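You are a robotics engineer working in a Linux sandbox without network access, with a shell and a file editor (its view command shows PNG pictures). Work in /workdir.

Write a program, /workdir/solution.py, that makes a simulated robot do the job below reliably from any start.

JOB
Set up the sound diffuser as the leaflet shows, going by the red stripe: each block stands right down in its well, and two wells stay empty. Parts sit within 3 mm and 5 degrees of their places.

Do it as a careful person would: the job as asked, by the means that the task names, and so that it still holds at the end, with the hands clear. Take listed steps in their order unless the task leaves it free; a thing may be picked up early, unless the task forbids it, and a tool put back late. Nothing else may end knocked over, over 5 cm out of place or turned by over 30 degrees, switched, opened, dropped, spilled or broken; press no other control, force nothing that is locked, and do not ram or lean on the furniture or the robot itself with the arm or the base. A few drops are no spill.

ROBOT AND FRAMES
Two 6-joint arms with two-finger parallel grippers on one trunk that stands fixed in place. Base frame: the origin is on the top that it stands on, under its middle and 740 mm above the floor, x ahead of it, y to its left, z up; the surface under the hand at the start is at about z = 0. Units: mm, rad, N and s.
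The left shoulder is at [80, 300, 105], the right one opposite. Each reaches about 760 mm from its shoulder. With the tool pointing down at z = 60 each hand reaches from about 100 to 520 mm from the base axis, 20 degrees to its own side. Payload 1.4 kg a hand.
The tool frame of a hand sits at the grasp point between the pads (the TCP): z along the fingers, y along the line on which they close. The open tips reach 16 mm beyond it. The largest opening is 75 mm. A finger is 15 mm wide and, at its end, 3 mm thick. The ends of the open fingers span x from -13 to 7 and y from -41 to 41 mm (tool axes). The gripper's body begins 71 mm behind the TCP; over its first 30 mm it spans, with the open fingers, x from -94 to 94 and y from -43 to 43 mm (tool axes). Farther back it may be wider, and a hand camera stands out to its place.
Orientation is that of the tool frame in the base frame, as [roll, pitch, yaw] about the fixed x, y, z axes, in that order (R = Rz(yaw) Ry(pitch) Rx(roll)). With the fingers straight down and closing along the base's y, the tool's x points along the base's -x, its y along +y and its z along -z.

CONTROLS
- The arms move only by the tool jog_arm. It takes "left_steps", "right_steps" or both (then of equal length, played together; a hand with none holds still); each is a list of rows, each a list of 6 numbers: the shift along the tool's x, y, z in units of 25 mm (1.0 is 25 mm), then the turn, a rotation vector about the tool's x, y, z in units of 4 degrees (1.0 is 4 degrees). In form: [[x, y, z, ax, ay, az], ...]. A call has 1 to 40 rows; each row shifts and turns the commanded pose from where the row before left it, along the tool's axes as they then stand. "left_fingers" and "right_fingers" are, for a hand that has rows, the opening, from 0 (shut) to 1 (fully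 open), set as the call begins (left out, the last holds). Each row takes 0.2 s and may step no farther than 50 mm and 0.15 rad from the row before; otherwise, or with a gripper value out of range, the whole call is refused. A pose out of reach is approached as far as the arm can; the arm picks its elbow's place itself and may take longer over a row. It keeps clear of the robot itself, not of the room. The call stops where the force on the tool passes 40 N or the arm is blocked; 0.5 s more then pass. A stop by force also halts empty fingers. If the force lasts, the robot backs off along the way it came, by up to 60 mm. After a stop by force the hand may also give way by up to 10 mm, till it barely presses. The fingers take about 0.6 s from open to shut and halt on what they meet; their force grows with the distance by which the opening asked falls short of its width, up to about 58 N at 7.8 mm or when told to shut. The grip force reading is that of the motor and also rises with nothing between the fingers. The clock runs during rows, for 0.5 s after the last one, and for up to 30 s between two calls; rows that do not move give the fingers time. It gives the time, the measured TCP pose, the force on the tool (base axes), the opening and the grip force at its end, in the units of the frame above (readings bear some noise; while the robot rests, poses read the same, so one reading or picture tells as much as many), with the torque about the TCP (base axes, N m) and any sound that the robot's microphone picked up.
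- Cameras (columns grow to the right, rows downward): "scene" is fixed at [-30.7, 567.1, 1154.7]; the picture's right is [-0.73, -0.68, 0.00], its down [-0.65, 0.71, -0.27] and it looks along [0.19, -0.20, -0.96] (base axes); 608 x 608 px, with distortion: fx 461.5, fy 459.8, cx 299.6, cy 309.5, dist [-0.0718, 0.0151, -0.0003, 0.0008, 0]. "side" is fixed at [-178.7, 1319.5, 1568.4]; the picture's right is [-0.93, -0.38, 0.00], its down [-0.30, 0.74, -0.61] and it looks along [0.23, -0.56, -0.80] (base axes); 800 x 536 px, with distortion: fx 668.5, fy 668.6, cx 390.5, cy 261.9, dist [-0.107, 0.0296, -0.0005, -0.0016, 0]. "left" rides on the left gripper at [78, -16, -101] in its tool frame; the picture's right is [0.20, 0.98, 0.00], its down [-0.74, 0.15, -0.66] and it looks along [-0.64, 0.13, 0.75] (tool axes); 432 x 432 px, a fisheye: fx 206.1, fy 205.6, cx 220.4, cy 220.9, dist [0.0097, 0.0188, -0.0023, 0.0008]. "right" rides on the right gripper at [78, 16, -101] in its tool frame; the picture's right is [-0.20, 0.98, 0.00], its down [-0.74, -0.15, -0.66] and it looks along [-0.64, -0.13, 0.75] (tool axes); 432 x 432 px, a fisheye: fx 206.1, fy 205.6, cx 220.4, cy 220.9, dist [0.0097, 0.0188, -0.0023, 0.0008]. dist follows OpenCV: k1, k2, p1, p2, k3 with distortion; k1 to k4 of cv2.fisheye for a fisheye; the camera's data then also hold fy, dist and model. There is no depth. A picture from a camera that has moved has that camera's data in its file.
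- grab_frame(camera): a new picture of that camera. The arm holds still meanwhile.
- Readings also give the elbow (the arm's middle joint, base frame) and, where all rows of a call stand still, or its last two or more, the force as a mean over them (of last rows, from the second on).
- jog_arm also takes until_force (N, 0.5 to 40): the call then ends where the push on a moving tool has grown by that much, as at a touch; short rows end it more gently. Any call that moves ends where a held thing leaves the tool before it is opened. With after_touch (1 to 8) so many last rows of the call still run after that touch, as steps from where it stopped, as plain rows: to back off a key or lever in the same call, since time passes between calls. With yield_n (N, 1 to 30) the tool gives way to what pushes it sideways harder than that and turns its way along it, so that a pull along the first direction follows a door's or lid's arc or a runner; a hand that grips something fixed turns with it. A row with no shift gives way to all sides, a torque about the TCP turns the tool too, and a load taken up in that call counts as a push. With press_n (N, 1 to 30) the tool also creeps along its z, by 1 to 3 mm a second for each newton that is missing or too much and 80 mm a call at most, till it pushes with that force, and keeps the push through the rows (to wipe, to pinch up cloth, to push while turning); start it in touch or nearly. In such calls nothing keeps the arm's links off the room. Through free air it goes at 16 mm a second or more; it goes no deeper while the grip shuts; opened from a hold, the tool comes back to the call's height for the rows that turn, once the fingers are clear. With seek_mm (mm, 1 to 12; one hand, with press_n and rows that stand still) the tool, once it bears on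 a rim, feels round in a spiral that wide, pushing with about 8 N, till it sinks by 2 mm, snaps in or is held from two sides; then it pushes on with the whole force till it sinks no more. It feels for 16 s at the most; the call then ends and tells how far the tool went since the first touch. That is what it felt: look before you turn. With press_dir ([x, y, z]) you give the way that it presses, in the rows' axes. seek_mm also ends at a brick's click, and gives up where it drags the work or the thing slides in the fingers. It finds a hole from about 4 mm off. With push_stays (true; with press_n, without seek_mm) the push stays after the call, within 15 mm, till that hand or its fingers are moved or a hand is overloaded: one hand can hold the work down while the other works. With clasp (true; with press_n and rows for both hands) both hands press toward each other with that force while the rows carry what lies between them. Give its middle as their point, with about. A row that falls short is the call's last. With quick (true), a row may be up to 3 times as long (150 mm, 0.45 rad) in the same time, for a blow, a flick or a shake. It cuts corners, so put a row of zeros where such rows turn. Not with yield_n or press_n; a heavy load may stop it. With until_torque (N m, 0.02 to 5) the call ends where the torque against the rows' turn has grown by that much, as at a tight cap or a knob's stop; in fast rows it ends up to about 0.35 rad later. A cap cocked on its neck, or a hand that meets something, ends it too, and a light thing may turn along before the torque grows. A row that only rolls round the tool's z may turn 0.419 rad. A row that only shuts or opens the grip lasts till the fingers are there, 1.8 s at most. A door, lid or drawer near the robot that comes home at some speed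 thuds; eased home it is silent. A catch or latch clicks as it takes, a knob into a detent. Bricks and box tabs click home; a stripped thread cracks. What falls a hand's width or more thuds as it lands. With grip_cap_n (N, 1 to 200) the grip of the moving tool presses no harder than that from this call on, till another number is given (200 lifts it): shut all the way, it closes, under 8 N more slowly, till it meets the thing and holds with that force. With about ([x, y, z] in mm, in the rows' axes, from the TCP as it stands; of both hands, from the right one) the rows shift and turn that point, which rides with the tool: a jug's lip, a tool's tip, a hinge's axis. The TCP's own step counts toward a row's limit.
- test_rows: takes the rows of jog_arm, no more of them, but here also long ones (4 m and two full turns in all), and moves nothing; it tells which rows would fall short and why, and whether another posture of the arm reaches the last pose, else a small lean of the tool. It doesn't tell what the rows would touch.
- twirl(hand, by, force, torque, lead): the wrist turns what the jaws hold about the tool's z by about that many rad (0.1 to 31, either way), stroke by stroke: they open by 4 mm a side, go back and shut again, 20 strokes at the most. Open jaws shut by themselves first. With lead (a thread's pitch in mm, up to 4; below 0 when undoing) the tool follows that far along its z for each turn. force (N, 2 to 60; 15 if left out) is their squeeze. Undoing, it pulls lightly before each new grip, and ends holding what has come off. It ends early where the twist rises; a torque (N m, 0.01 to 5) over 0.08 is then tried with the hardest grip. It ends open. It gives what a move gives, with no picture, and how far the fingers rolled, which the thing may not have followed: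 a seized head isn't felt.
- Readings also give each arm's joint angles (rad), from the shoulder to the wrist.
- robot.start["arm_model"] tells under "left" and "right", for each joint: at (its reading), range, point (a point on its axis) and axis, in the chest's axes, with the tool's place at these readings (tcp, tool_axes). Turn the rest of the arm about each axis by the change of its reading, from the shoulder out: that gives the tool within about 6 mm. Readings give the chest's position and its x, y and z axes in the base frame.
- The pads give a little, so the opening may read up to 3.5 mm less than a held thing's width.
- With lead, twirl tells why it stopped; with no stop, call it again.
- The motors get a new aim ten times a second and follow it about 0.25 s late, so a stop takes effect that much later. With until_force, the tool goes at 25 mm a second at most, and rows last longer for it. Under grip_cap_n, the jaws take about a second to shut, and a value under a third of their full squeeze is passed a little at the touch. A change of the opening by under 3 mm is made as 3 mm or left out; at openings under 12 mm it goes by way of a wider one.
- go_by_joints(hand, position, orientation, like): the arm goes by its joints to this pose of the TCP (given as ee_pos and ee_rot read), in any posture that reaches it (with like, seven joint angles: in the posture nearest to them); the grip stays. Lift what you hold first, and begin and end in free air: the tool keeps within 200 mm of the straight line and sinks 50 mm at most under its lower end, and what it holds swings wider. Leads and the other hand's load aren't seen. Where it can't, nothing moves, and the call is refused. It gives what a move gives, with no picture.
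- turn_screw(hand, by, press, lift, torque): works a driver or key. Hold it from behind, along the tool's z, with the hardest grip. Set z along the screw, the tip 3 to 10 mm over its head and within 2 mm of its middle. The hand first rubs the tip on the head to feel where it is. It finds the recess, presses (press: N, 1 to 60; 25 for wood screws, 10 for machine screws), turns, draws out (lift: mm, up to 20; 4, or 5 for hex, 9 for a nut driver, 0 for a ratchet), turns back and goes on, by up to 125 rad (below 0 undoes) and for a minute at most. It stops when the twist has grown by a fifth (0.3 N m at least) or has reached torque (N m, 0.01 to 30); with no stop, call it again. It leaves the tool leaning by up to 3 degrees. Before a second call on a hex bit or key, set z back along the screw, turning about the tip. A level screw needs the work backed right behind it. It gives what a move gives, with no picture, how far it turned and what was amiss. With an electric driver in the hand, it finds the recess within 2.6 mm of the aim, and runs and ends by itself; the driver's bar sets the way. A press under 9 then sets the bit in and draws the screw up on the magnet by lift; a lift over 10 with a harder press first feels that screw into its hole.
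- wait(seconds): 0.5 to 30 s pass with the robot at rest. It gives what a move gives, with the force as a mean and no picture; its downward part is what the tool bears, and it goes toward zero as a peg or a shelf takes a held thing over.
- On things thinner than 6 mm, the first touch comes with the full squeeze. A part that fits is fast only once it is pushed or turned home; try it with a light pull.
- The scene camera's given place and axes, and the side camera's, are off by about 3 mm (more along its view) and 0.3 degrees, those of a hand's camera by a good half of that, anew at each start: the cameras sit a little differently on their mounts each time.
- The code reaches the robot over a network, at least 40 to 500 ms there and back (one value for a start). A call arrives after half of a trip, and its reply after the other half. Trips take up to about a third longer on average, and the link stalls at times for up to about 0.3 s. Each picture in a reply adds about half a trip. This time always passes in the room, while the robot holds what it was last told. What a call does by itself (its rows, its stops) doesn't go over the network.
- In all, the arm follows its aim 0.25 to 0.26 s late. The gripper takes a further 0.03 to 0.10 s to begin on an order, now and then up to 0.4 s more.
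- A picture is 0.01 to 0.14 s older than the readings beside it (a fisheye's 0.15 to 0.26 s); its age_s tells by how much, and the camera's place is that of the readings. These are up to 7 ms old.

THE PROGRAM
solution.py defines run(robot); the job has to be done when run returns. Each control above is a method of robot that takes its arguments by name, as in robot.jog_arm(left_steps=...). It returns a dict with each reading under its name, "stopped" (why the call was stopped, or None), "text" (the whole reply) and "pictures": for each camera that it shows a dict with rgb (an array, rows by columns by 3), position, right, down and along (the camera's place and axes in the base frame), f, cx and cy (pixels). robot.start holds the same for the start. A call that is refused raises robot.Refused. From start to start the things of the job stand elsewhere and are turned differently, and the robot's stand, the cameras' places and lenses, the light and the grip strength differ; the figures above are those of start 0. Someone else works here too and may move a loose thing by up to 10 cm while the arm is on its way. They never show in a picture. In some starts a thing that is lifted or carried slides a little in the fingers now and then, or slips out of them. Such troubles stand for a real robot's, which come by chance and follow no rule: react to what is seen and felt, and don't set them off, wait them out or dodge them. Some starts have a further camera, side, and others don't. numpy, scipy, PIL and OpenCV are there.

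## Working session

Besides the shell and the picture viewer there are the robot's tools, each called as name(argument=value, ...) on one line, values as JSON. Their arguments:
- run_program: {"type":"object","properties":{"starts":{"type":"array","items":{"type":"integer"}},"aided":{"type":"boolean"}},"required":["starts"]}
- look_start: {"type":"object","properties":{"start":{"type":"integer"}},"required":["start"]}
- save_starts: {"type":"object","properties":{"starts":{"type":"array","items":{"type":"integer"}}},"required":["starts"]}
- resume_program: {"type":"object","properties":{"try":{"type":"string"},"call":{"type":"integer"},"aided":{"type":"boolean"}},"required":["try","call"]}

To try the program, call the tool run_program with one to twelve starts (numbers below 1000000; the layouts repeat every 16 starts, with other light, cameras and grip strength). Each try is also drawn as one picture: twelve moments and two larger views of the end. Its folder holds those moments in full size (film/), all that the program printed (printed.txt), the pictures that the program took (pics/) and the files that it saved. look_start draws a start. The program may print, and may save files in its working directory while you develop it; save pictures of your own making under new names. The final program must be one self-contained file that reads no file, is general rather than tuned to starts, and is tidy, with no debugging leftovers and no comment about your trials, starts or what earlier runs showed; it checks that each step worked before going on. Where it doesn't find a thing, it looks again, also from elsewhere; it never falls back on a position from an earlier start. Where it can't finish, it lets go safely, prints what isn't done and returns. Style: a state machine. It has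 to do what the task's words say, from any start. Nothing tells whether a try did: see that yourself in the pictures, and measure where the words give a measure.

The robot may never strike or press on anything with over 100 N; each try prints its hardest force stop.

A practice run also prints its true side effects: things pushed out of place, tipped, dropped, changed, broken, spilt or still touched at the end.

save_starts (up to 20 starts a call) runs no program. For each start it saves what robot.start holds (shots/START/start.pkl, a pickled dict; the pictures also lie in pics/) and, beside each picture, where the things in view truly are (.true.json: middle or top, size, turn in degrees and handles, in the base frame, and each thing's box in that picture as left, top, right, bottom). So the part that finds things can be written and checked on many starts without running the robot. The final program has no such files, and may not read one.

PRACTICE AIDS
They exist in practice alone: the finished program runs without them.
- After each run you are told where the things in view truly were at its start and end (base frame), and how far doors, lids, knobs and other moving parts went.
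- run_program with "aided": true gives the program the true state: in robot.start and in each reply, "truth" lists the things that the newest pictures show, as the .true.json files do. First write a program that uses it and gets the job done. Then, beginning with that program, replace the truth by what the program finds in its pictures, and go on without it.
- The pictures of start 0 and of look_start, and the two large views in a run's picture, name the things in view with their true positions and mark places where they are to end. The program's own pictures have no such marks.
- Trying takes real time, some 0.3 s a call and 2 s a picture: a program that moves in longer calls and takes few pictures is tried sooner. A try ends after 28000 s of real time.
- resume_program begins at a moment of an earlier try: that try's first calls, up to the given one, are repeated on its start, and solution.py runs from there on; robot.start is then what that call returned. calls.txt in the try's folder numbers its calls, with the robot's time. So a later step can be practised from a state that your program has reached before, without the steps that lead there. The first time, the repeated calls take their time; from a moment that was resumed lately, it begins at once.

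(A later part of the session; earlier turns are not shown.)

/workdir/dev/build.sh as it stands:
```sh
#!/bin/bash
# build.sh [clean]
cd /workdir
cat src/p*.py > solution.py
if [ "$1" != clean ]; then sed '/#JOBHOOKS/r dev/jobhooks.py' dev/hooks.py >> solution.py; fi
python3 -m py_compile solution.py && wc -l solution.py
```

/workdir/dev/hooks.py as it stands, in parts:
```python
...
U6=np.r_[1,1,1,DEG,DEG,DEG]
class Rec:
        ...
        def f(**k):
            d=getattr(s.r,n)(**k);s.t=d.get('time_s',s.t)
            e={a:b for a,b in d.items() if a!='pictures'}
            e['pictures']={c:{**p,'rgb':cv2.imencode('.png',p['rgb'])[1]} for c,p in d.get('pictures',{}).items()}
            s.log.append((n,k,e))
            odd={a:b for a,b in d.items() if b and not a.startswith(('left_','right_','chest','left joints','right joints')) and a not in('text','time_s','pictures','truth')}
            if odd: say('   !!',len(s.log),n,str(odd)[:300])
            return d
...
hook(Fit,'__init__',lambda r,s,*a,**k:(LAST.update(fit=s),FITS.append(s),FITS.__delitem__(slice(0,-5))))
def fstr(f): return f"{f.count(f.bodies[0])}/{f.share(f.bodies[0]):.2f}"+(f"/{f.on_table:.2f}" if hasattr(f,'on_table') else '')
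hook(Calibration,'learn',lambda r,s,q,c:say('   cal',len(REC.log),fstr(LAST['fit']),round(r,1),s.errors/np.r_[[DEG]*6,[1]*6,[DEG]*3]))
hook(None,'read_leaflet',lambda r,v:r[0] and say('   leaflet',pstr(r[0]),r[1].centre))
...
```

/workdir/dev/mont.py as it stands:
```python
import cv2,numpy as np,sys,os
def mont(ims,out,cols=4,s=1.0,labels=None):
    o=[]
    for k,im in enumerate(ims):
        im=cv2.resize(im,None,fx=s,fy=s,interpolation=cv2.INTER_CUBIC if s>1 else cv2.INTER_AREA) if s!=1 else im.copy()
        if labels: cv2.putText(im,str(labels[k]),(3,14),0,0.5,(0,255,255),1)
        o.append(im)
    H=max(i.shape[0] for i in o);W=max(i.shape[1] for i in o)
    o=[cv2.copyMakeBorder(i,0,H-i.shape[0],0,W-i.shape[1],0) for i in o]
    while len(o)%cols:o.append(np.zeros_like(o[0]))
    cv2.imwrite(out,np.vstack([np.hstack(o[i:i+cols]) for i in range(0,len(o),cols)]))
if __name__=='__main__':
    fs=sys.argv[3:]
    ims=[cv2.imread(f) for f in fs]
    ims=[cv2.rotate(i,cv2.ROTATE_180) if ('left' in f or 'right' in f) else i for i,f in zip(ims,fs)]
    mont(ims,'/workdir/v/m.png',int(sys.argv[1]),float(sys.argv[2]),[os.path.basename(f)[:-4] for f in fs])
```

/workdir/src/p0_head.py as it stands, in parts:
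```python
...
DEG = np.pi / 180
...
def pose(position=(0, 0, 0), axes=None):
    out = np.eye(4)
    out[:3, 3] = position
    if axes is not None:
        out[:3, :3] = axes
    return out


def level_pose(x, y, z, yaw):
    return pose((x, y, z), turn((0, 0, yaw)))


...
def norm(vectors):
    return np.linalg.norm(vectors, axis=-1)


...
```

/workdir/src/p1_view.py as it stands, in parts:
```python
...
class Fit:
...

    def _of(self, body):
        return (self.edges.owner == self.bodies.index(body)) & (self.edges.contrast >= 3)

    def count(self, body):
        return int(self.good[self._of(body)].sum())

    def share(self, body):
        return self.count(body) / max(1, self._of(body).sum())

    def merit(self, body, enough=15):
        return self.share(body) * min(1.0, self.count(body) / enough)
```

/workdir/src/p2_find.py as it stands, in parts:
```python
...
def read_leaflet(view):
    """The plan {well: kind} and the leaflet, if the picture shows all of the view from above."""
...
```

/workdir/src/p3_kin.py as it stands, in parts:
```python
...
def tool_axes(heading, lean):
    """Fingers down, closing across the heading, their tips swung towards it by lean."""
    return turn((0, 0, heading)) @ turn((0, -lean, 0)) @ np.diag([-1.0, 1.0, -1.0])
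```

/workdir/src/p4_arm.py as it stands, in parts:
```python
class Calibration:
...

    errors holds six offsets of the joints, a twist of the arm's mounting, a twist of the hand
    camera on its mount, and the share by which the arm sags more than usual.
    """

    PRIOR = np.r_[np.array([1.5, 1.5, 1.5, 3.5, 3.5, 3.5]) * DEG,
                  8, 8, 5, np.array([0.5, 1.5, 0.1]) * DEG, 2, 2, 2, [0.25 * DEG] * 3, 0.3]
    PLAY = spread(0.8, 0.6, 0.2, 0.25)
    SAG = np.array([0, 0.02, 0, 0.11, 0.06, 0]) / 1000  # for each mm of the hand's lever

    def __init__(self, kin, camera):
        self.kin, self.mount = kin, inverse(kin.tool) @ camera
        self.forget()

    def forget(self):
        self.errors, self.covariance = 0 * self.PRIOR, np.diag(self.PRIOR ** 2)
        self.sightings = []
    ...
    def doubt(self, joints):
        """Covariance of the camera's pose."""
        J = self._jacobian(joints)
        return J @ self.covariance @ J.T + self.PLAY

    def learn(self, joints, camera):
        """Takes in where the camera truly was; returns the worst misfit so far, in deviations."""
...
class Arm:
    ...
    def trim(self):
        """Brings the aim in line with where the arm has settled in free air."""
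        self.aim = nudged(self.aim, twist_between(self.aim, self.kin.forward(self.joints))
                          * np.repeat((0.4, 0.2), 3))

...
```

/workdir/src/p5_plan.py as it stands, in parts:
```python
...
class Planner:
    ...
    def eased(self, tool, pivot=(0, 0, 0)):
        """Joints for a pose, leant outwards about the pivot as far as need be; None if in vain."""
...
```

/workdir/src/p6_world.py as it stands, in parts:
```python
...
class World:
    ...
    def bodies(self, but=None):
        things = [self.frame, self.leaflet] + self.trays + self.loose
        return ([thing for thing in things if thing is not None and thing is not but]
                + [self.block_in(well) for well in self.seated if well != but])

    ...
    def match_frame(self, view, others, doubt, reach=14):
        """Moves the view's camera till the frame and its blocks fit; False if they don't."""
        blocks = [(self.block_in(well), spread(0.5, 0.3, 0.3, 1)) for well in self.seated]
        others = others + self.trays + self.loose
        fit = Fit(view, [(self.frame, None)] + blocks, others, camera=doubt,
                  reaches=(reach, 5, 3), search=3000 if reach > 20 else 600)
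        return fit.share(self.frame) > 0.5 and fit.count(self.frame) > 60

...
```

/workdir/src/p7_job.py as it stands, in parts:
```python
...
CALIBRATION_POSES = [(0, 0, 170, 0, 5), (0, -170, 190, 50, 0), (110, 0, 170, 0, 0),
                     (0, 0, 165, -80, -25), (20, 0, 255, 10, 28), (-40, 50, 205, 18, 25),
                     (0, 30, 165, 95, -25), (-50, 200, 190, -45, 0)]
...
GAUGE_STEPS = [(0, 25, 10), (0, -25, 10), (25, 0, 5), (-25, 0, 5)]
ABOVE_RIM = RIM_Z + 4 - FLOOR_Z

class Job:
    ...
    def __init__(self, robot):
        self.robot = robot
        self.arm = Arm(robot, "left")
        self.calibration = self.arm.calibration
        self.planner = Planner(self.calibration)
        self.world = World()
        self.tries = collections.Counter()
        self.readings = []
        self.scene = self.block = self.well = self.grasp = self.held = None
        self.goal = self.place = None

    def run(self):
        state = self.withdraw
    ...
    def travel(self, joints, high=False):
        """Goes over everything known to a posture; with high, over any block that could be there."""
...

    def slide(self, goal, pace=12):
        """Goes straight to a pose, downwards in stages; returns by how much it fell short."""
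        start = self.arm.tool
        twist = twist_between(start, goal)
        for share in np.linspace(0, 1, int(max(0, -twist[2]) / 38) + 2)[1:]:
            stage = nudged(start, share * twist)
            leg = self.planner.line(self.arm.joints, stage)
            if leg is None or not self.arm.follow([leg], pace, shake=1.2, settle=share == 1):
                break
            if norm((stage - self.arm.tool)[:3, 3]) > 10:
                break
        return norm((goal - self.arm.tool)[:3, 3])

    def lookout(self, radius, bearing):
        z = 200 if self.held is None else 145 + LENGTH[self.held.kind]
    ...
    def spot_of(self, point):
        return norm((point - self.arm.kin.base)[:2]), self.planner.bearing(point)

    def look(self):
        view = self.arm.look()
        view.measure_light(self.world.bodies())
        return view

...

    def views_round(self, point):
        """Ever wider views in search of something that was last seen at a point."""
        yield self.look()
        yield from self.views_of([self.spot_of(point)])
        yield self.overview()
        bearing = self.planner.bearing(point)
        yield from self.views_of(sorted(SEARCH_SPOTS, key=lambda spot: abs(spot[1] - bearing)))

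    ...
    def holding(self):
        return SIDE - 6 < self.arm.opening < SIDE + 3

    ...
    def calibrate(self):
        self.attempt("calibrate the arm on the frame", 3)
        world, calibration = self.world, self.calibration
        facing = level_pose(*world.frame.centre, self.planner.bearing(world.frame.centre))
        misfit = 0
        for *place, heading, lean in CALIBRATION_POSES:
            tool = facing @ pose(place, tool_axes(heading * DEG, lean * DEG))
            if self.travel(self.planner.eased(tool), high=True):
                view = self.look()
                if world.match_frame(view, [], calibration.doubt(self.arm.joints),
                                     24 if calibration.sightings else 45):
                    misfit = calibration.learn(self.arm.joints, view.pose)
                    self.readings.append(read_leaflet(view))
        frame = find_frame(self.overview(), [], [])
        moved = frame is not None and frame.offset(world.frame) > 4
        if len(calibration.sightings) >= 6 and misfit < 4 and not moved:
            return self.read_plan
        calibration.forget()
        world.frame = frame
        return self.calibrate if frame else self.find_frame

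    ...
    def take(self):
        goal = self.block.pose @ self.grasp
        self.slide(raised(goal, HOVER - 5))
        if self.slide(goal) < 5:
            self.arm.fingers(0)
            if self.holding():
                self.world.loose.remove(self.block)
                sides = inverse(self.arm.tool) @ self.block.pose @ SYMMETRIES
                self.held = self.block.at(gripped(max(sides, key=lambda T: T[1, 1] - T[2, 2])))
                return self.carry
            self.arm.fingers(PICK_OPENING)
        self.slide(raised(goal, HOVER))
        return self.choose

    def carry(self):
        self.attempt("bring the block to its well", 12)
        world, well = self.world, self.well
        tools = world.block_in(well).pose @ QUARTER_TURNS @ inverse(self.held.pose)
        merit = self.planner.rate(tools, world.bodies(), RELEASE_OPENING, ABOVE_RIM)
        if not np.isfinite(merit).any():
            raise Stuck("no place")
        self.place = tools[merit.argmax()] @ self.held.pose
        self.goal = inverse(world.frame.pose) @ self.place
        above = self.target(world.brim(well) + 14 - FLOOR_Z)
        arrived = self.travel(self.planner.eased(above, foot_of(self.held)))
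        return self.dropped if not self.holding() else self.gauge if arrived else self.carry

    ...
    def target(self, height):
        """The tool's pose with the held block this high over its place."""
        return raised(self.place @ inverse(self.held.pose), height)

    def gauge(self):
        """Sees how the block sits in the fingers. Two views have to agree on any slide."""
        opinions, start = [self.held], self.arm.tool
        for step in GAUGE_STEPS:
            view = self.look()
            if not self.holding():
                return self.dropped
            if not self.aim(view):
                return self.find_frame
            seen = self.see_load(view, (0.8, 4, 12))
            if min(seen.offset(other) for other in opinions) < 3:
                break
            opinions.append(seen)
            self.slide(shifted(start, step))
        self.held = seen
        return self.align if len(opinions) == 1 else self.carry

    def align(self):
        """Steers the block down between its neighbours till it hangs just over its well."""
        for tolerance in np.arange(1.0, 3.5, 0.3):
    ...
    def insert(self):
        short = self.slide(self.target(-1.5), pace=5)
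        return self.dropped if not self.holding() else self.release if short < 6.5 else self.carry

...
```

```bash
cd /workdir && cat dev/lib.py dev/see.py dev/sum.py; ls runs; cat runs/017_start10/log.txt | tail -80
```

```text
import glob,sys,pickle,time,json,os
os.environ.setdefault('OMP_NUM_THREADS','1');os.environ.setdefault('OPENBLAS_NUM_THREADS','1')
sys.path.insert(0,'/workdir/dev')
for _f in sorted(glob.glob('/workdir/src/p*.py')): exec(compile(open(_f).read(),_f,'exec'))
from mont import mont
np.set_printoptions(suppress=True,precision=2,linewidth=170)
def logpics(run,cam='left'):
    D=pickle.load(open(f'/workdir/runs/{run}/log.pkl','rb'))
    return [(e['d']['pictures'][cam],e) for e in D['log'] if e['kind']=='pic' and e['cam']==cam],D
def rd(d,h='left'): return pose(d[h+'_ee_pos'],Rotation.from_euler('xyz',d[h+'_ee_rot']).as_matrix())
def draw(view,bodies=(),fit=None,s=2,crop=None):
    im=view.rgb[...,::-1].astype(np.uint8).copy();im[view.usable==0]=(im[view.usable==0]*[1,.6,.6]).astype(np.uint8)
    im=cv2.resize(im,None,fx=s,fy=s,interpolation=cv2.INTER_CUBIC)
    def P(p): return tuple(int(v) for v in np.rint(((np.clip(p,-2000,2000)+.5)*s-.5)*16))
    if bodies:
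        e=Edges(view,bodies,reach=1,learn=False,spacing=2.5)
        for p in e.pixel: cv2.circle(im,P(p),10,(255,0,255),-1,cv2.LINE_AA,4)
    if fit:
        e=fit.edges
        for p,g in zip(e.pixel,fit.good): cv2.circle(im,P(p),14,(0,255,0) if g else (0,0,255),-1,cv2.LINE_AA,4)
    if crop is not None: im=im[int(crop[1]*s):int(crop[3]*s),int(crop[0]*s):int(crop[2]*s)]
    return im[::-1,::-1].copy() if view.fisheye else im
KIND={'short block':'white','medium block':'orange','long block':'teal','extra long block':'brown'}
def truth_bodies(things,fill=True):
    fr=None;bl=[]
    for t in things:
        if 'frame' in t['name']: fr=make_frame(level_pose(*t['centre'][:2],0,(t['yaw']+90)*DEG))
        elif t['name'] in KIND: bl.append(make_block(KIND[t['name']],level_pose(*t['centre'][:2],sum(t['foot_top_z'])/2,t['yaw']*DEG)))
    if fill and len(bl)==15:
        def ex(a,b,k): return make_block('brown',level_pose(*(a.centre+(a.centre-b.centre)*k)[:2],65,0))
        bl+=[ex(bl[13],bl[14],1),ex(bl[12],bl[11],1),ex(bl[12],bl[11],2)]
    return fr,bl
def shot(i,cam='scene'):
    d=pickle.load(open(f'/workdir/shots/{i}/start.pkl','rb'))
    if cam not in d['pictures']: return None,None,None,d
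    return (View(d['pictures'][cam]),*truth_bodies(json.load(open(f'/workdir/shots/{i}/pics/000_scene.true.json'))['things']),d)
def load(run):
    d=sorted(glob.glob(f'/workdir/runs/{run}*'))[-1]
    D=pickle.load(open(d+'/log.pkl','rb'))
    for n,k,e in D['log']:
        for p in e['pictures'].values(): p['rgb']=cv2.imdecode(p['rgb'],1)
    return D

def _mk(t):
    if t is None: return None
    b={'frame':make_frame,'leaflet':make_leaflet,'tray':make_tray}.get(t[0],lambda p:make_block(t[0],p))(t[1]);b.trust=t[2];return b
def snap(D,n):
    """view, world, snapshot at call n"""
    s=next(s for s in D['snaps'] if s['n']==n);st=D['start'];e=D['log'][n-1][2]
    w=World();w.frame=_mk(s['frame']);w.leaflet=_mk(s['leaflet']);w.trays=list(map(_mk,s['trays']));w.loose=list(map(_mk,s['loose']));w.seated=list(s['seated']);w.plan=s['plan']
    kin=Kinematics(st,'left');cal=Calibration(kin,View(st['pictures']['left']).pose);cal.errors=s['errors']
    s=dict(s,cal=cal,tool=cal.tool(s['joints']),held=_mk(s['held']),block=_mk(s['block']))
    if s['whole']:
        v=View(e['pictures']['scene']);v.rgb=cv2.imdecode(s['whole'][0],1).astype(np.float32);v.usable=cv2.imdecode(s['whole'][1],0)
    else:
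        v=View(e['pictures']['left']);v.pose=cal.camera(s['joints']);v.mask_gripper(s['tool'],s['opening'])
    v.measure_light(w.bodies())
    return v,w,s
exec(open('/workdir/dev/lib.py').read())
# see.py run [raw] [full] n...
a=sys.argv[2:];raw='raw' in a;full='full' in a;D=load(sys.argv[1]);ims=[]
for n in [int(x) for x in a if x.isdigit()]:
    v,w,s=snap(D,n);B=w.bodies()+([s['held'].at(s['tool']@s['held'].pose)] if s['held'] else [])
    if raw: v.usable[:]=1
    im=draw(v,() if raw else B,crop=None if full or not v.fisheye else (66,0,366,260))
    if ims: im=cv2.resize(im,ims[0].shape[1::-1])
    cv2.putText(im,str(n),(5,25),0,.8,(0,0,255),2);ims.append(im)
c=min(len(ims),2 if full else 3)
while len(ims)%c: ims.append(0*ims[0])
cv2.imwrite('/workdir/v/a.png',np.vstack([np.hstack(ims[i:i+c]) for i in range(0,len(ims),c)]))
import sys,re,glob
# one line per block: states in short
S=dict(CHOOSE='C',APPROACH='A',TAKE='T',CARRY='c',GAUGE='g',ALIGN='a',INSERT='I',RELEASE='R',SURVEY='[S]',FIND_FRAME='[F]',DROPPED='[DROP]',CALIBRATE='[cal]',READ_PLAN='[read]',WITHDRAW='',FINISH='[fin]')
for d in sorted(sum((glob.glob(f'/workdir/runs/{a}*') for a in sys.argv[1:]),[])):
    out=''
    for l in open(d+'/log.txt'):
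        m=re.match(r'([A-Z_]+) (\d+) -> (\w+) ?(.*)',l)
        if m:
            out+=S.get(m[1],'['+m[1].lower()+']')
            if m[1]=='APPROACH' and m[3]=='take': out+='<'+m[4][0]+''.join(re.findall(r'\((\d), (\d)\)',m[4])[0] if re.findall(r'\((\d), (\d)\)',m[4]) else '')+'>'
            if m[1]=='RELEASE': out+=m[2]+' '
        elif l.startswith('   aim'): out+='.'
        elif '!!' in l: out+='!'
        elif 'NO ROUTE' in l or 'NO LINE' in l: out+='?'
        elif re.match(r'\S*(Error|Stuck|Refused)',l): out+=' '+l.strip()
    print(d.split('/')[-1],out)
002_start1
003_start0
004_start10
005_start4
008_start0
009_start4
010_start4
011_start4
012_start0
012_start1
012_start10
012_start2
013_start0
014_start0
015_start0
016_start0
016_start1
017_start10
017_start2
017_start3
017_start5
   move 223 t 626.7 [202.2 166.4 100.2] err [-0.  -0.8 -0.3 -0.2  0.1  0.1] F [1.0, -0.5, 0.1] w 35.0 
   aim 224 True [ 0.7 -1.2 18.1] 395/0.74 [263.6 252. ] -0.3
ALIGN 224 -> insert 
   move 225 t 631.2 [201.9 166.1  81. ] err [ 0.  -1.   0.1 -0.1 -0.   0.1] F [-0.4, -0.7, 0.0] w 35.0 
INSERT 225 -> release 
   fingers 46.0 46.0 0.0 [0.33, -0.7, 0.17]
   move 227 t 636.1 [201.1 167.5 111.3] err [-0.6  0.5 -1.   0.3  0.1 -0. ] F [-0.6, -0.7, 1.2] w 46.0 
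RELEASE 228 -> choose 
CHOOSE 228 -> approach o(182,430,40|-3,0|2.8) (1, 2) grasp [ 0.  0. 20.] lean 24 head -3 gap [13.8]
   fingers 48.0 49.0 0.0 [-0.48, -0.37, -0.53]
   move 230 t 645.7 [181.5 429.9 103. ] err [-0.   0.3  1.3  0.3 -0.1 -0. ] F [0.1, 0.6, 0.5] w 49.0 
   confirm 231 11 ~o(186,430,40|-3,0|2.8)5 ~t(257,464,53|-2,0|2.7)5 ~b(257,532,66|-2,0|2.7)8 
APPROACH 231 -> take o(186,430,40|-3,0|2.8) (1, 2) grasp [ 0.  0. 20.] lean 24 head -3 gap [12.9]
   move 232 t 649.4 [185.9 429.7  98.2] err [-0.4 -0.   1.1  0.1  0.   0.1] F [1.5, 0.8, 1.2] w 49.0 
   move 233 t 650.8 [185.4 429.9  80.5] err [-0.6  0.   1.2  0.1 -0.3 -0. ] F [0.4, 0.0, 1.1] w 49.0 
   move 234 t 654.1 [186.4 429.9  61.7] err [ 0.1  0.1  1.5  0.1 -0.1  0.2] F [-0.8, -0.1, 0.1] w 49.0 
   fingers 0 35.2 53.0 [-0.05, -0.8, 0.49]
TAKE 235 -> carry 
   move 236 t 663.3 [243.  252.8 141.3] err [ 0.1  0.6  0.7  0.  -0.  -0. ] F [0.0, 0.4, 0.3] w 35.2 
CARRY 236 -> gauge 
   aim 237 True [ 0.4 -0.5 59.1] 384/0.80 [263.6 253.1] 0.0
   load 237 [ 8.8 -0.  19.7] -24.2 -> [ 8.4  0.3 19.3] -25.2 d 1.3 trust 1.77 44/0.86 43/0.86 17/0.49
GAUGE 237 -> align 
   move 238 t 665.5 [243.8 252.8 122.5] err [ 0.8 -0.5  1.7  0.  -0.2 -0.1] F [2.0, -0.3, 1.1] w 35.2 
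   move 239 t 668.8 [244.  253.7 101.2] err [ 1.2 -0.2  1.2  0.1 -0.2  0.3] F [-0.4, 0.5, -0.6] w 35.2 
   aim 240 True [ 1.8  0.3 19.1] 363/0.73 [263.5 252.5] -0.2
   move 241 t 672.0 [243.1 253.5 101.2] err [ 0.5  0.1  1.   0.1 -0.   0.3] F [0.1, 0.6, 1.3] w 35.2 
   aim 242 True [ 0.6 -0.1 19.2] 352/0.71 [263.6 252.4] -0.3
ALIGN 242 -> insert 
   move 243 t 676.5 [242.5 252.7  81. ] err [-0.3 -0.6  0.4 -0.  -0.1  0.1] F [-0.5, 0.6, 0.3] w 35.2 
INSERT 243 -> release 
   fingers 46.0 46.2 0.1 [0.26, -0.03, 0.49]
   move 245 t 681.4 [241. 253. 111.] err [-1.9 -0.3 -1.1  0.   0.2 -0.1] F [0.0, 1.2, 0.2] w 46.2 
RELEASE 246 -> choose 
CHOOSE 246 -> approach o(185,9,41|-3,0|2.4) (1, 0) grasp [ 0. -0. 26.] lean 16 head -93 gap [6.]
   fingers 48.0 49.2 0.1 [0.5, 0.37, -0.19]
   move 248 t 689.4 [184.5   8.6 109.2] err [-0.  -0.4  0.  -0.2 -0.1  0.2] F [0.3, 0.3, -0.6] w 49.2 
   confirm 249 10 ~b(258,-25,66|5,0|2.8)4 
APPROACH 249 -> take o(186,9,40|-3,1|2.3) (1, 0) grasp [ 0. -0. 26.] lean 17 head -93 gap [4.5]
   move 250 t 693.0 [186.    8.5 103.3] err [ 0.  -0.5  0.1  0.  -0.2  0. ] F [-0.3, 0.0, -0.8] w 49.2 
   move 251 t 696.8 [186.9   8.6  67.5] err [ 0.9 -0.5  1.2 -0.3 -0.2  0.1] F [-0.1, 0.1, -0.3] w 49.2 
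   fingers 0 35.5 53.2 [0.44, -1.33, 0.13]
TAKE 252 -> carry 
   !! 253 jog_arm {'stopped': 'stopped in row 6 (left hand): the held thing left the tool; the commanded pose is now the measured one', 'stopped in row 6 (left hand)': 'the held thing left the tool; the commanded pose is now the measured one'}
   move 253 t 700.6 [189.    8.2 197.9] err [ -41.3 -307.1   52.    -2.     0.5  -93.1] F [-0.3, 0.0, 0.3] w 0.0 FAILED
CARRY 253 -> dropped 
   fingers 48.0 47.5 0.0 [0.28, -0.29, 0.26]
DROPPED 254 -> survey 
   confirm 255 9  
   review 255 10 +o(194,62,40|-6,0|2.2) 
SURVEY 255 -> choose 
CHOOSE 255 -> approach o(194,62,40|-6,0|2.2) (1, 0) grasp [-0.  7. 32.] lean 16 head -6 gap [4.]
   fingers 48.0 47.5 0.0 [0.55, 0.14, -0.03]
   move 257 t 712.0 [185.9  62.8 113.3] err [-0.8 -0.1 -0.8  0.1  0.1 -0.2] F [-1.1, 0.3, -0.7] w 47.5 
   confirm 258 9 -o(194,62,40|-6,0|2.2) ~t(189,-57,54|3,0|2.8)5 ~b(263,46,65|-0,0|2.7)7 ~b(261,-22,65|4,0|2.9)5 
APPROACH 258 -> survey 
   confirm 259 9 ~t(262,-92,54|1,0|2.8)4 ~t(262,-160,54|-5,0|2.5)6 
   review 259 9  
   move 260 t 720.7 [208.3  18.8 198.9] err [-1.2  0.3 -1.   0.3 -0.  -0.1] F [-0.6, 0.1, -1.2] w 47.5 
   confirm 261 9 ~b(258,46,65|1,1|2.9)6 
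   review 261 9  
   move 262 t 726.1 [202.8 158.5 200.2] err [ 1.2 -0.1  0.3  0.1 -0.1  0.1] F [1.6, 0.7, 0.3] w 47.5 
   move 264 t 734.4 [111.9 493.8 198.7] err [ 0.   0.6 -1.2 -0.1  0.1 -0. ] F [0.0, -0.6, -0.7] w 47.5 
   confirm 265 9  
   review 265 10 +o(199,65,40|-6,0|1.3) [[222.0, 561.0], [222.0, -48.0]]
   move 266 t 748.0 [224.3  21.3 199.3] err [ 0.2 -0.3 -0.6  0.1  0.  -0. ] F [-0.7, -0.1, -0.7] w 47.5 
   confirm 267 10  
   review 267 10  
SURVEY 267 -> choose 
Traceback (most recent call last):
  File "solution.py", line 1722, in run
    try: Job(REC).run()
         ~~~~~~~~~~~~^^
  File "solution.py", line 1360, in run
    state = state()
  File "solution.py", line 1675, in g
    r=f(*a,**k);after(r,*a,**k);return r
  File "solution.py", line 1539, in choose
    raise Stuck("no grasp")
<run_path>.Stuck: no grasp
```

View /workdir/start0/pics/000_scene.png

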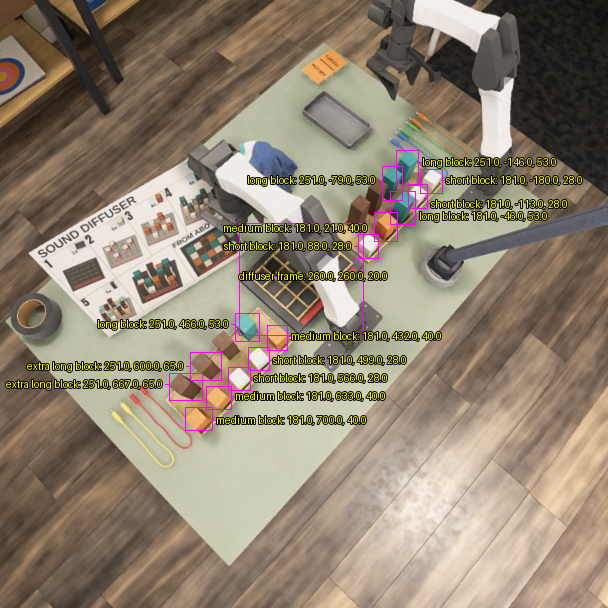

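```bash
cd /workdir && python3 - <<'E'
import re
def sub(f,a,b,c=1):
    s=open(f).read();assert a in s,(f,a);open(f,'w').write(s.replace(a,b,c))
sub('dev/hooks.py',"s.errors/np.r_[[DEG]*6,[1]*6,[DEG]*3]","s.errors/np.r_[[DEG]*6,U6,U6,1]")
sub('dev/lib.py',"cal.errors=s['errors']","e_=s['errors'];cal.errors=e_ if len(e_)==19 else np.r_[e_[:9],0,0,0,e_[9:15],-1]")
sub('src/p4_arm.py',"SAG = np.array([0, 0.02, 0, 0.11, 0.06, 0]) / 1000","SAG = np.array([0, 0.025, 0, 0.135, 0.075, 0]) / 1000")
sub('src/p1_view.py','''    def _of(self, body):
        return (self.edges.owner == self.bodies.index(body)) & (self.edges.contrast >= 3)

    def count(self, body):
        return int(self.good[self._of(body)].sum())

    def share(self, body):
        return self.count(body) / max(1, self._of(body).sum())
''','''    def _of(self, body):
        clear = self.edges.contrast >= 3
        return clear if body is None else clear & (self.edges.owner == self.bodies.index(body))

    def count(self, body=None):
        return int(self.good[self._of(body)].sum())

    def share(self, body=None):
        return self.count(body) / max(1, self._of(body).sum())
''')
sub('src/p6_world.py',"return fit.share(self.frame) > 0.5 and fit.count(self.frame) > 60","return fit.share() > 0.5 and fit.count() > 60")
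sub('dev/hooks.py','''+(f"/{f.on_table:.2f}" if hasattr(f,'on_table') else '')''','''+(f"/{f.share():.2f}" if len(f.bodies)>1 else '')''')
sub('src/p7_job.py','''    def slide(self, goal, pace=12):''','''    def slide(self, goal, pace=12, free=True):''')
sub('src/p7_job.py','''        return norm((goal - self.arm.tool)[:3, 3])

    def lookout''','''        short = norm((goal - self.arm.tool)[:3, 3])
        if free and short < 6:
            self.arm.trim()
        return short

    def lookout''')
sub('src/p7_job.py',"self.slide(self.target(-1.5), pace=5)","self.slide(self.target(-1.5), pace=5, free=False)")
E
grep -h -B4 -A1 "INSERT.*carry" runs/017_start{2,3,5,10}/log.txt | grep -v ALIGN | cut -c1-150 | head -70
```

```text
   move 285 t 888.6 [232.4 306.9 133.4] err [ 1.4  0.6  0.3 -0.2 -0.2 -0.1] F [-0.5, -0.2, -0.5] w 35.2 
   aim 286 True [ 1.3 -0.3 18.4] 238/0.72 [250.5 267.8] 0.1
   move 287 t 893.7 [232.3 306.8 126.5] err [ 1.6  0.  13.  -0.  -1.7 -0.2] F [-1.1, 0.9, 12.3] w 35.2 
INSERT 287 -> carry 
   move 288 t 898.8 [202.1 306.2 193.6] err [-0.1  0.5 -1.2 -0.1  0.4 -0.2] F [-0.4, 0.4, -1.5] w 35.2 
--
   move 291 t 906.7 [231.6 306.9 132.7] err [ 1.2  0.5  0.2 -0.  -0.1 -0.1] F [-0.8, 0.0, -0.5] w 35.2 
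   aim 292 True [ 0.2  0.3 17.7] 229/0.71 [250.6 267.7] 0.0
   move 293 t 911.8 [232.2 307.9 126.6] err [ 1.4  1.3 13.3 -0.1 -1.8 -0.2] F [-1.5, 0.8, 11.6] w 35.2 
INSERT 293 -> carry 
   move 294 t 916.9 [202.5 306.3 194. ] err [ 0.2  0.6 -0.5  0.   0.2 -0.3] F [-1.2, -0.1, -1.4] w 35.2 
--
   move 301 t 932.7 [231.9 306.3 133.1] err [ 1.2 -0.   0.2 -0.3 -0.4 -0.1] F [-1.2, -0.4, -0.6] w 35.2 
   aim 302 True [ 1.5 -0.6 18.3] 240/0.73 [250.8 267.8] 0.1
   move 303 t 937.9 [231.9 306.9 125.9] err [ 1.   0.3 12.7 -0.3 -1.9 -0.4] F [-1.5, 1.3, 11.6] w 35.2 
INSERT 303 -> carry 
   move 304 t 942.9 [201.6 306.4 193.1] err [-0.9  0.6 -1.4 -0.   0.2  0. ] F [0.4, -1.3, -0.7] w 35.2 
--
   move 360 t 1103.3 [265.8 307.2 158.1] err [-0.6 -0.   0.4  0.  -0.   0.1] F [0.7, 0.5, 0.8] w 35.4 
   aim 361 True [-1.1  0.3 17.9] 104/0.72 [252.3 265.7] 0.3
   move 362 t 1108.4 [273.8 306.9 143.5] err [ 7.7  0.5  4.9  0.2 -2.2 -0.2] F [-0.3, 0.4, -1.4] w 35.2 
INSERT 362 -> carry 
   move 363 t 1113.2 [263.7 308.3 272.3] err [-2.4  1.4 -1.6 -0.   0.4  0.1] F [0.0, -0.2, -2.9] w 35.2 
--
   move 269 t 785.4 [265.9 225.5 133.6] err [-1.7 -0.7 -1.   0.   0.2  0.2] F [0.4, 1.1, -0.4] w 35.4 
   aim 270 True [-1.2 -0.4 16.8] 174/0.70 [254.3 266.1] -0.0
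   move 271 t 789.8 [270.5 224.3 127.7] err [ 3.9 -1.5 12.1 -0.6 -2.3 -0.1] F [-0.7, -0.1, 7.1] w 35.2 
INSERT 271 -> carry 
   move 272 t 794.1 [265.4 223.9 224.8] err [-1.7 -1.1 -0.6  0.   0.2 -0. ] F [0.3, 0.8, -0.7] w 35.2 
--
   move 159 t 506.7 [238.1 346.4 108.4] err [ 0.1  0.2 -0.  -0.  -0.2 -0.1] F [0.2, 0.8, -0.6] w 35.3 
   aim 160 True [-0.5  0.1 18.2] 440/0.74 [259.9 264.4] 0.0
   move 161 t 511.6 [236.4 346.8 101.7] err [-2.   0.5 12.5  0.2 -0.9  0.1] F [-1.4, -0.5, 11.3] w 35.3 
INSERT 161 -> carry 
   move 162 t 515.6 [236.8 347.1 147.7] err [-1.6  0.3 -1.  -0.   0.2 -0.1] F [-0.3, 0.4, -1.4] w 35.3 
--
   move 167 t 525.3 [237.1 347.2 109.1] err [-0.8  0.2  0.5  0.1 -0.1 -0.1] F [0.5, 0.3, -1.4] w 35.3 
   aim 168 True [-1.2  0.4 18.5] 441/0.75 [259.7 264.5] 0.0
   move 169 t 530.2 [235.5 347.1 101.7] err [-2.4  0.5 12.5  0.5 -0.8  0.2] F [-1.0, -0.5, 9.8] w 35.3 
INSERT 169 -> carry 
   move 170 t 534.2 [236.1 347.4 148.5] err [-1.8  0.3 -0.3 -0.2  0.4 -0.2] F [0.6, 0.6, -0.4] w 35.3 
--
   move 137 t 405.7 [325.7 297.6  82.4] err [-1.7 -0.9 -0.8 -0.   0.3  0. ] F [-1.9, 1.3, -1.5] w 35.2 
   aim 138 True [-1.8 -0.3 17. ] 376/0.72 [265.7 256.5] -0.0
   move 139 t 409.9 [326.5 296.3  71.5] err [-0.7 -1.1  7.2  0.  -0.4  0. ] F [-0.6, -0.1, 5.5] w 35.2 
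INSERT 139 -> carry 
   move 140 t 413.7 [327.2 297.4 123.4] err [-0.4 -0.3 -0.2 -0.1  0.1  0.2] F [-0.7, 0.9, -1.1] w 35.2 
--
   move 143 t 419.1 [328.1 297.3  83.6] err [ 0.5 -0.2  0.5 -0.2 -0.2  0.1] F [0.9, 1.1, -1.4] w 35.2 
   aim 144 True [ 0.1 -0.5 18.4] 362/0.70 [265.3 256.7] -0.0
   move 145 t 423.5 [327.3 296.5  71.4] err [-0.4 -1.1  7.3  0.1 -0.6  0.3] F [-1.4, 0.6, 4.3] w 35.0 
INSERT 145 -> carry 
   move 146 t 427.3 [327.2 296.8 123.5] err [-0.8 -1.  -0.  -0.2  0.2  0.1] F [1.5, -0.6, -0.1] w 35.0 
--
   move 177 t 493.0 [328.  297.8  79.9] err [-0.2 -0.4  1.2  0.  -0.2 -0.1] F [0.5, 1.1, 0.4] w 35.0 
   aim 178 True [-0.1  0.1 19.1] 390/0.72 [265.4 256.5] -0.0
   move 179 t 497.4 [328.3 297.5  72.5] err [ 0.3 -0.1 12.6  0.1 -1.1 -0.1] F [-2.6, 1.3, 8.1] w 35.0 
INSERT 179 -> carry 
   move 180 t 501.2 [327.2 298.2 117.7] err [-1.3  0.3 -1.5 -0.1  0.2 -0.1] F [1.3, -0.3, -1.1] w 35.0 
```

```bash
cd /workdir && python3 - <<'E'
def sub(f,a,b,c=1):
    s=open(f).read();assert a in s,(f,a);open(f,'w').write(s.replace(a,b,c))
J='src/p7_job.py'
sub(J,'''ABOVE_RIM =''','''CLOSE_UP_POSES = [(20, 110, 195, -35, 0), (0, 0, 195, 0, 0), (20, -110, 195, 35, 0)]
FEELING_STEPS = [(0, 0, 0), (2, 0, 0), (-2, 0, 0), (0, 2, 0), (0, -2, 0), (4, 0, 0), (-4, 0, 0)]
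ABOVE_RIM =''')
sub(J,'''    def views_round(self''','''    def views_about(self, point, places):
        """Views from places that are given from a point, facing away from the arm's base."""
        radius, bearing = self.spot_of(point)
        facing = level_pose(*self.arm.kin.base, bearing) @ pose((np.clip(radius, 190, 480), 0, 0))
        for *place, heading, lean in places:
            tool = facing @ pose(place, tool_axes(heading * DEG, lean * DEG))
            if self.travel(self.planner.eased(tool), high=True):
                yield self.look()

    def views_round(self''')
sub(J,'''        facing = level_pose(*world.frame.centre, self.planner.bearing(world.frame.centre))
        misfit = 0
        for *place, heading, lean in CALIBRATION_POSES:
            tool = facing @ pose(place, tool_axes(heading * DEG, lean * DEG))
            if self.travel(self.planner.eased(tool), high=True):
                view = self.look()
                if world.match_frame(view, [], calibration.doubt(self.arm.joints),
                                     24 if calibration.sightings else 45):
                    misfit = calibration.learn(self.arm.joints, view.pose)
                    self.readings.append(read_leaflet(view))
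''','''        misfit = 0
        for view in self.views_about(world.frame.centre, CALIBRATION_POSES):
            if world.match_frame(view, [], calibration.doubt(self.arm.joints),
                                 24 if calibration.sightings else 45):
                misfit = calibration.learn(self.arm.joints, view.pose)
                self.readings.append(read_leaflet(view))
''')
sub(J,'''        self.place = tools[merit.argmax()] @ self.held.pose
''','''        step = FEELING_STEPS[self.misses % len(FEELING_STEPS)]
        self.place = tools[merit.argmax()] @ self.held.pose @ pose(step)
''')
sub(J,'''        self.goal = self.place = None
''','''        self.goal = self.place = None
        self.misses = 0
''')
sub(J,'''        self.held = seen
        return self.align if len(opinions) == 1 else self.carry''','''        self.held = seen
        if len(opinions) == 1:
            return self.align
        self.misses = 0
        return self.carry''')
sub(J,'''        return self.dropped if not self.holding() else self.release if short < 6.5 else self.carry''','''        if not self.holding():
            return self.dropped
        self.misses += 1
        return self.release if short < 6 + self.misses / 2 else self.carry''')
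sub(J,'''                self.world.loose.remove(self.block)
''','''                self.world.loose.remove(self.block)
                self.misses = 0
''')
E
dev/build.sh
```

```text
1765 solution.py
```

run_program(starts=[6,7,8,9,11,12], aided=true)

```text
start 6: the program ran to its end; ended at 1140 s after 379 calls; force stops 0; side effects: none; picture: runs/018_start6/film.png
truly, at the start (base frame, mm): diffuser frame middle [260.0, 260.0, 20.0], turned -90.0 degrees; short block middle [184.0, 500.0, 28.0], turned -96.0 degrees; short block middle [181.0, 88.0, 28.0], turned -88.0 degrees; short block middle [185.0, 567.0, 28.0], turned -93.0 degrees; short block middle [181.0, -180.0, 28.0], turned -85.0 degrees; short block middle [181.0, -113.0, 28.0], turned -89.0 degrees; medium block middle [183.0, 433.0, 40.0], turned -94.0 degrees; medium block middle [186.0, 634.0, 40.0], turned -87.0 degrees; medium block middle [187.0, 701.0, 40.0], turned -91.0 degrees; medium block middle [181.0, 21.0, 40.0], turned -94.0 degrees; long block middle [181.0, -46.0, 53.0], turned -87.0 degrees; long block middle [253.0, 466.0, 53.0], turned -92.0 degrees; long block middle [251.0, -146.0, 53.0], turned -95.0 degrees; long block middle [251.0, -79.0, 53.0], turned -88.0 degrees; extra long block middle [255.0, 600.0, 65.0], turned -93.0 degrees; extra long block middle [256.0, 667.0, 65.0], turned -86.0 degrees
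truly, at the end (base frame, mm): diffuser frame middle [260.0, 260.0, 20.0], turned -90.0 degrees; short block middle [280.0, 178.0, 48.0], turned 90.0 degrees; short block middle [199.0, 301.0, 48.0], turned 180.0 degrees; short block middle [239.0, 219.0, 48.0], turned 90.0 degrees; short block middle [322.0, 301.0, 48.0], turned -1.0 degrees; short block middle [280.0, 342.0, 48.0], turned 0.0 degrees; medium block middle [321.0, 219.0, 60.0], turned -90.0 degrees; medium block middle [239.0, 342.0, 60.0], turned 90.0 degrees; medium block middle [199.0, 178.0, 60.0], turned 0.0 degrees; medium block middle [239.0, 260.0, 60.0], turned 179.0 degrees; long block middle [322.0, 178.0, 73.0], turned 0.0 degrees; long block middle [280.0, 219.0, 73.0], turned 179.0 degrees; long block middle [322.0, 342.0, 73.0], turned -1.0 degrees; long block middle [240.0, 301.0, 73.0], turned 90.0 degrees; extra long block middle [199.0, 342.0, 85.0], turned 180.0 degrees; extra long block middle [239.0, 178.0, 85.0], turned -180.0 degrees
END t 1139.5 calls 379 real 1490 cpu 107

start 7: the program ran to its end; ended at 1216 s after 396 calls; force stops 0; side effects: none; picture: runs/018_start7/film.png
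truly, at the start (base frame, mm): diffuser frame middle [260.0, 260.0, 20.0], turned -90.0 degrees; short block middle [181.0, 499.0, 28.0], turned -95.0 degrees; short block middle [181.0, 88.0, 28.0], turned -88.0 degrees; short block middle [181.0, 566.0, 28.0], turned -92.0 degrees; short block middle [181.0, -180.0, 28.0], turned -85.0 degrees; short block middle [181.0, -113.0, 28.0], turned -89.0 degrees; medium block middle [181.0, 432.0, 40.0], turned -93.0 degrees; medium block middle [181.0, 633.0, 40.0], turned -86.0 degrees; medium block middle [181.0, 700.0, 40.0], turned -90.0 degrees; medium block middle [181.0, 21.0, 40.0], turned -94.0 degrees; long block middle [181.0, -46.0, 53.0], turned -87.0 degrees; long block middle [251.0, 466.0, 53.0], turned -91.0 degrees; long block middle [251.0, -146.0, 53.0], turned -95.0 degrees; long block middle [251.0, -79.0, 53.0], turned -88.0 degrees; extra long block middle [251.0, 600.0, 65.0], turned -92.0 degrees; extra long block middle [251.0, 667.0, 65.0], turned -85.0 degrees
truly, at the end (base frame, mm): diffuser frame middle [260.0, 260.0, 20.0], turned -90.0 degrees; short block middle [198.0, 301.0, 48.0], turned 90.0 degrees; short block middle [280.0, 342.0, 48.0], turned 90.0 degrees; short block middle [280.0, 178.0, 48.0], turned 90.0 degrees; short block middle [240.0, 219.0, 48.0], turned 0.0 degrees; short block middle [321.0, 301.0, 48.0], turned -1.0 degrees; medium block middle [321.0, 219.0, 60.0], turned -90.0 degrees; medium block middle [199.0, 178.0, 60.0], turned 0.0 degrees; medium block middle [239.0, 342.0, 60.0], turned -179.0 degrees; medium block middle [239.0, 260.0, 60.0], turned -180.0 degrees; long block middle [321.0, 178.0, 73.0], turned 0.0 degrees; long block middle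 [280.0, 219.0, 73.0], turned 179.0 degrees; long block middle [321.0, 342.0, 73.0], turned 0.0 degrees; long block middle [239.0, 301.0, 73.0], turned 90.0 degrees; extra long block middle [199.0, 219.0, 85.0], turned 180.0 degrees; extra long block middle [240.0, 178.0, 85.0], turned -179.0 degrees
END t 1215.9 calls 396 real 1553 cpu 103

start 8: the program ran to its end; ended at 1085 s after 328 calls; force stops 0; side effects: none; picture: runs/018_start8/film.png
truly, at the start (base frame, mm): diffuser frame middle [256.0, 261.0, 20.0], turned -89.0 degrees; short block middle [181.0, 499.0, 28.0], turned -95.0 degrees; short block middle [181.0, 88.0, 28.0], turned -88.0 degrees; short block middle [181.0, 566.0, 28.0], turned -92.0 degrees; short block middle [181.0, -180.0, 28.0], turned -85.0 degrees; short block middle [181.0, -113.0, 28.0], turned -89.0 degrees; medium block middle [181.0, 432.0, 40.0], turned -93.0 degrees; medium block middle [181.0, 633.0, 40.0], turned -86.0 degrees; medium block middle [181.0, 700.0, 40.0], turned -90.0 degrees; medium block middle [181.0, 21.0, 40.0], turned -94.0 degrees; long block middle [181.0, -46.0, 53.0], turned -87.0 degrees; long block middle [251.0, 466.0, 53.0], turned -91.0 degrees; long block middle [251.0, -146.0, 53.0], turned -95.0 degrees; long block middle [251.0, -79.0, 53.0], turned -88.0 degrees; extra long block middle [251.0, 600.0, 65.0], turned -92.0 degrees; extra long block middle [251.0, 667.0, 65.0], turned -85.0 degrees
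truly, at the end (base frame, mm): diffuser frame middle [256.0, 261.0, 20.0], turned -89.0 degrees; short block middle [236.0, 220.0, 48.0], turned 91.0 degrees; short block middle [279.0, 179.0, 48.0], turned 91.0 degrees; short block middle [195.0, 301.0, 48.0], turned -179.0 degrees; short block middle [317.0, 303.0, 48.0], turned 0.0 degrees; short block middle [276.0, 343.0, 48.0], turned 91.0 degrees; medium block middle [319.0, 221.0, 60.0], turned -89.0 degrees; medium block middle [197.0, 178.0, 60.0], turned 1.0 degrees; medium block middle [235.0, 343.0, 60.0], turned 91.0 degrees; medium block middle [236.0, 261.0, 60.0], turned -179.0 degrees; long block middle [235.0, 302.0, 73.0], turned 91.0 degrees; long block middle [278.0, 221.0, 73.0], turned -179.0 degrees; long block middle [317.0, 344.0, 73.0], turned 1.0 degrees; long block middle [319.0, 181.0, 73.0], turned -89.0 degrees; extra long block middle [237.0, 179.0, 85.0], turned -179.0 degrees; extra long block middle [251.0, 666.0, 65.0], turned -85.0 degrees
CRASH
END t 1084.7 calls 328 real 1361 cpu 78

start 9: the program ran to its end; ended at 1202 s after 377 calls; force stops 0; side effects: none; picture: runs/018_start9/film.png
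truly, at the start (base frame, mm): diffuser frame middle [260.0, 260.0, 20.0], turned -90.0 degrees; short block middle [181.0, 499.0, 28.0], turned -95.0 degrees; short block middle [181.0, 88.0, 28.0], turned -88.0 degrees; short block middle [181.0, 566.0, 28.0], turned -92.0 degrees; short block middle [181.0, -180.0, 28.0], turned -85.0 degrees; short block middle [181.0, -113.0, 28.0], turned -89.0 degrees; medium block middle [181.0, 432.0, 40.0], turned -93.0 degrees; medium block middle [181.0, 633.0, 40.0], turned -86.0 degrees; medium block middle [181.0, 700.0, 40.0], turned -90.0 degrees; medium block middle [181.0, 21.0, 40.0], turned -94.0 degrees; long block middle [181.0, -46.0, 53.0], turned -87.0 degrees; long block middle [251.0, 466.0, 53.0], turned -91.0 degrees; long block middle [251.0, -146.0, 53.0], turned -95.0 degrees; long block middle [251.0, -79.0, 53.0], turned -88.0 degrees; extra long block middle [251.0, 600.0, 65.0], turned -92.0 degrees; extra long block middle [251.0, 667.0, 65.0], turned -85.0 degrees
truly, at the end (base frame, mm): diffuser frame middle [260.0, 260.0, 20.0], turned -90.0 degrees; short block middle [199.0, 301.0, 48.0], turned 180.0 degrees; short block middle [281.0, 342.0, 48.0], turned -180.0 degrees; short block middle [281.0, 178.0, 48.0], turned 89.0 degrees; short block middle [240.0, 219.0, 48.0], turned 0.0 degrees; short block middle [322.0, 301.0, 48.0], turned 0.0 degrees; medium block middle [322.0, 219.0, 60.0], turned -90.0 degrees; medium block middle [199.0, 178.0, 60.0], turned 90.0 degrees; medium block middle [240.0, 342.0, 60.0], turned 90.0 degrees; medium block middle [240.0, 260.0, 60.0], turned 180.0 degrees; long block middle [240.0, 301.0, 73.0], turned 89.0 degrees; long block middle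 [280.0, 219.0, 73.0], turned -180.0 degrees; long block middle [322.0, 178.0, 73.0], turned -90.0 degrees; long block middle [322.0, 342.0, 73.0], turned 0.0 degrees; extra long block middle [199.0, 342.0, 85.0], turned -180.0 degrees; extra long block middle [251.0, 667.0, 65.0], turned -85.0 degrees
CRASH
END t 1201.5 calls 377 real 1491 cpu 113

start 11: the program ran to its end; ended at 1100 s after 363 calls; force stops 0; side effects: none; picture: runs/018_start11/film.png
truly, at the start (base frame, mm): diffuser frame middle [260.0, 260.0, 20.0], turned -90.0 degrees; short block middle [181.0, 499.0, 28.0], turned -95.0 degrees; short block middle [181.0, 88.0, 28.0], turned -88.0 degrees; short block middle [181.0, 566.0, 28.0], turned -92.0 degrees; short block middle [181.0, -180.0, 28.0], turned -85.0 degrees; short block middle [181.0, -113.0, 28.0], turned -89.0 degrees; medium block middle [181.0, 432.0, 40.0], turned -93.0 degrees; medium block middle [181.0, 633.0, 40.0], turned -86.0 degrees; medium block middle [181.0, 700.0, 40.0], turned -90.0 degrees; medium block middle [181.0, 21.0, 40.0], turned -94.0 degrees; long block middle [181.0, -46.0, 53.0], turned -87.0 degrees; long block middle [251.0, 466.0, 53.0], turned -91.0 degrees; long block middle [251.0, -146.0, 53.0], turned -95.0 degrees; long block middle [251.0, -79.0, 53.0], turned -88.0 degrees; extra long block middle [251.0, 600.0, 65.0], turned -92.0 degrees; extra long block middle [251.0, 667.0, 65.0], turned -85.0 degrees
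truly, at the end (base frame, mm): diffuser frame middle [260.0, 260.0, 20.0], turned -90.0 degrees; short block middle [198.0, 301.0, 48.0], turned 90.0 degrees; short block middle [240.0, 219.0, 48.0], turned 90.0 degrees; short block middle [280.0, 178.0, 48.0], turned 90.0 degrees; short block middle [321.0, 301.0, 48.0], turned 0.0 degrees; short block middle [280.0, 342.0, 48.0], turned 0.0 degrees; medium block middle [322.0, 219.0, 60.0], turned -90.0 degrees; medium block middle [199.0, 178.0, 60.0], turned 0.0 degrees; medium block middle [239.0, 342.0, 60.0], turned 90.0 degrees; medium block middle [239.0, 260.0, 60.0], turned -180.0 degrees; long block middle [240.0, 301.0, 73.0], turned 90.0 degrees; long block middle [281.0, 219.0, 73.0], turned -180.0 degrees; long block middle [321.0, 342.0, 73.0], turned 0.0 degrees; long block middle [321.0, 178.0, 73.0], turned -90.0 degrees; extra long block middle [280.0, 301.0, 85.0], turned -179.0 degrees; extra long block middle [240.0, 178.0, 85.0], turned 180.0 degrees
END t 1100.0 calls 363 real 1402 cpu 84

start 12: the program ran to its end; ended at 1079 s after 382 calls; force stops 0; side effects: none; picture: runs/018_start12/film.png
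truly, at the start (base frame, mm): diffuser frame middle [260.0, 260.0, 20.0], turned -90.0 degrees; short block middle [173.0, 499.0, 28.0], turned -93.0 degrees; short block middle [181.0, 88.0, 28.0], turned -88.0 degrees; short block middle [171.0, 566.0, 28.0], turned -90.0 degrees; short block middle [181.0, -180.0, 28.0], turned -85.0 degrees; short block middle [181.0, -113.0, 28.0], turned -89.0 degrees; medium block middle [175.0, 432.0, 40.0], turned -91.0 degrees; medium block middle [168.0, 633.0, 40.0], turned -84.0 degrees; medium block middle [166.0, 700.0, 40.0], turned -88.0 degrees; medium block middle [181.0, 21.0, 40.0], turned -94.0 degrees; long block middle [181.0, -46.0, 53.0], turned -87.0 degrees; long block middle [244.0, 468.0, 53.0], turned -89.0 degrees; long block middle [251.0, -146.0, 53.0], turned -95.0 degrees; long block middle [251.0, -79.0, 53.0], turned -88.0 degrees; extra long block middle [239.0, 602.0, 65.0], turned -90.0 degrees; extra long block middle [237.0, 668.0, 65.0], turned -83.0 degrees
truly, at the end (base frame, mm): diffuser frame middle [260.0, 260.0, 20.0], turned -90.0 degrees; short block middle [198.0, 301.0, 48.0], turned 90.0 degrees; short block middle [322.0, 301.0, 48.0], turned 89.0 degrees; short block middle [240.0, 219.0, 48.0], turned 91.0 degrees; short block middle [280.0, 178.0, 48.0], turned 0.0 degrees; short block middle [280.0, 342.0, 48.0], turned 0.0 degrees; medium block middle [321.0, 219.0, 60.0], turned -90.0 degrees; medium block middle [199.0, 178.0, 60.0], turned 0.0 degrees; medium block middle [239.0, 342.0, 60.0], turned 90.0 degrees; medium block middle [240.0, 260.0, 60.0], turned -179.0 degrees; long block middle [239.0, 301.0, 73.0], turned 91.0 degrees; long block middle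 [281.0, 219.0, 73.0], turned 180.0 degrees; long block middle [322.0, 342.0, 73.0], turned 0.0 degrees; long block middle [322.0, 178.0, 73.0], turned -90.0 degrees; extra long block middle [280.0, 301.0, 85.0], turned -180.0 degrees; extra long block middle [239.0, 178.0, 85.0], turned -180.0 degrees
END t 1078.6 calls 382 real 1410 cpu 92
```

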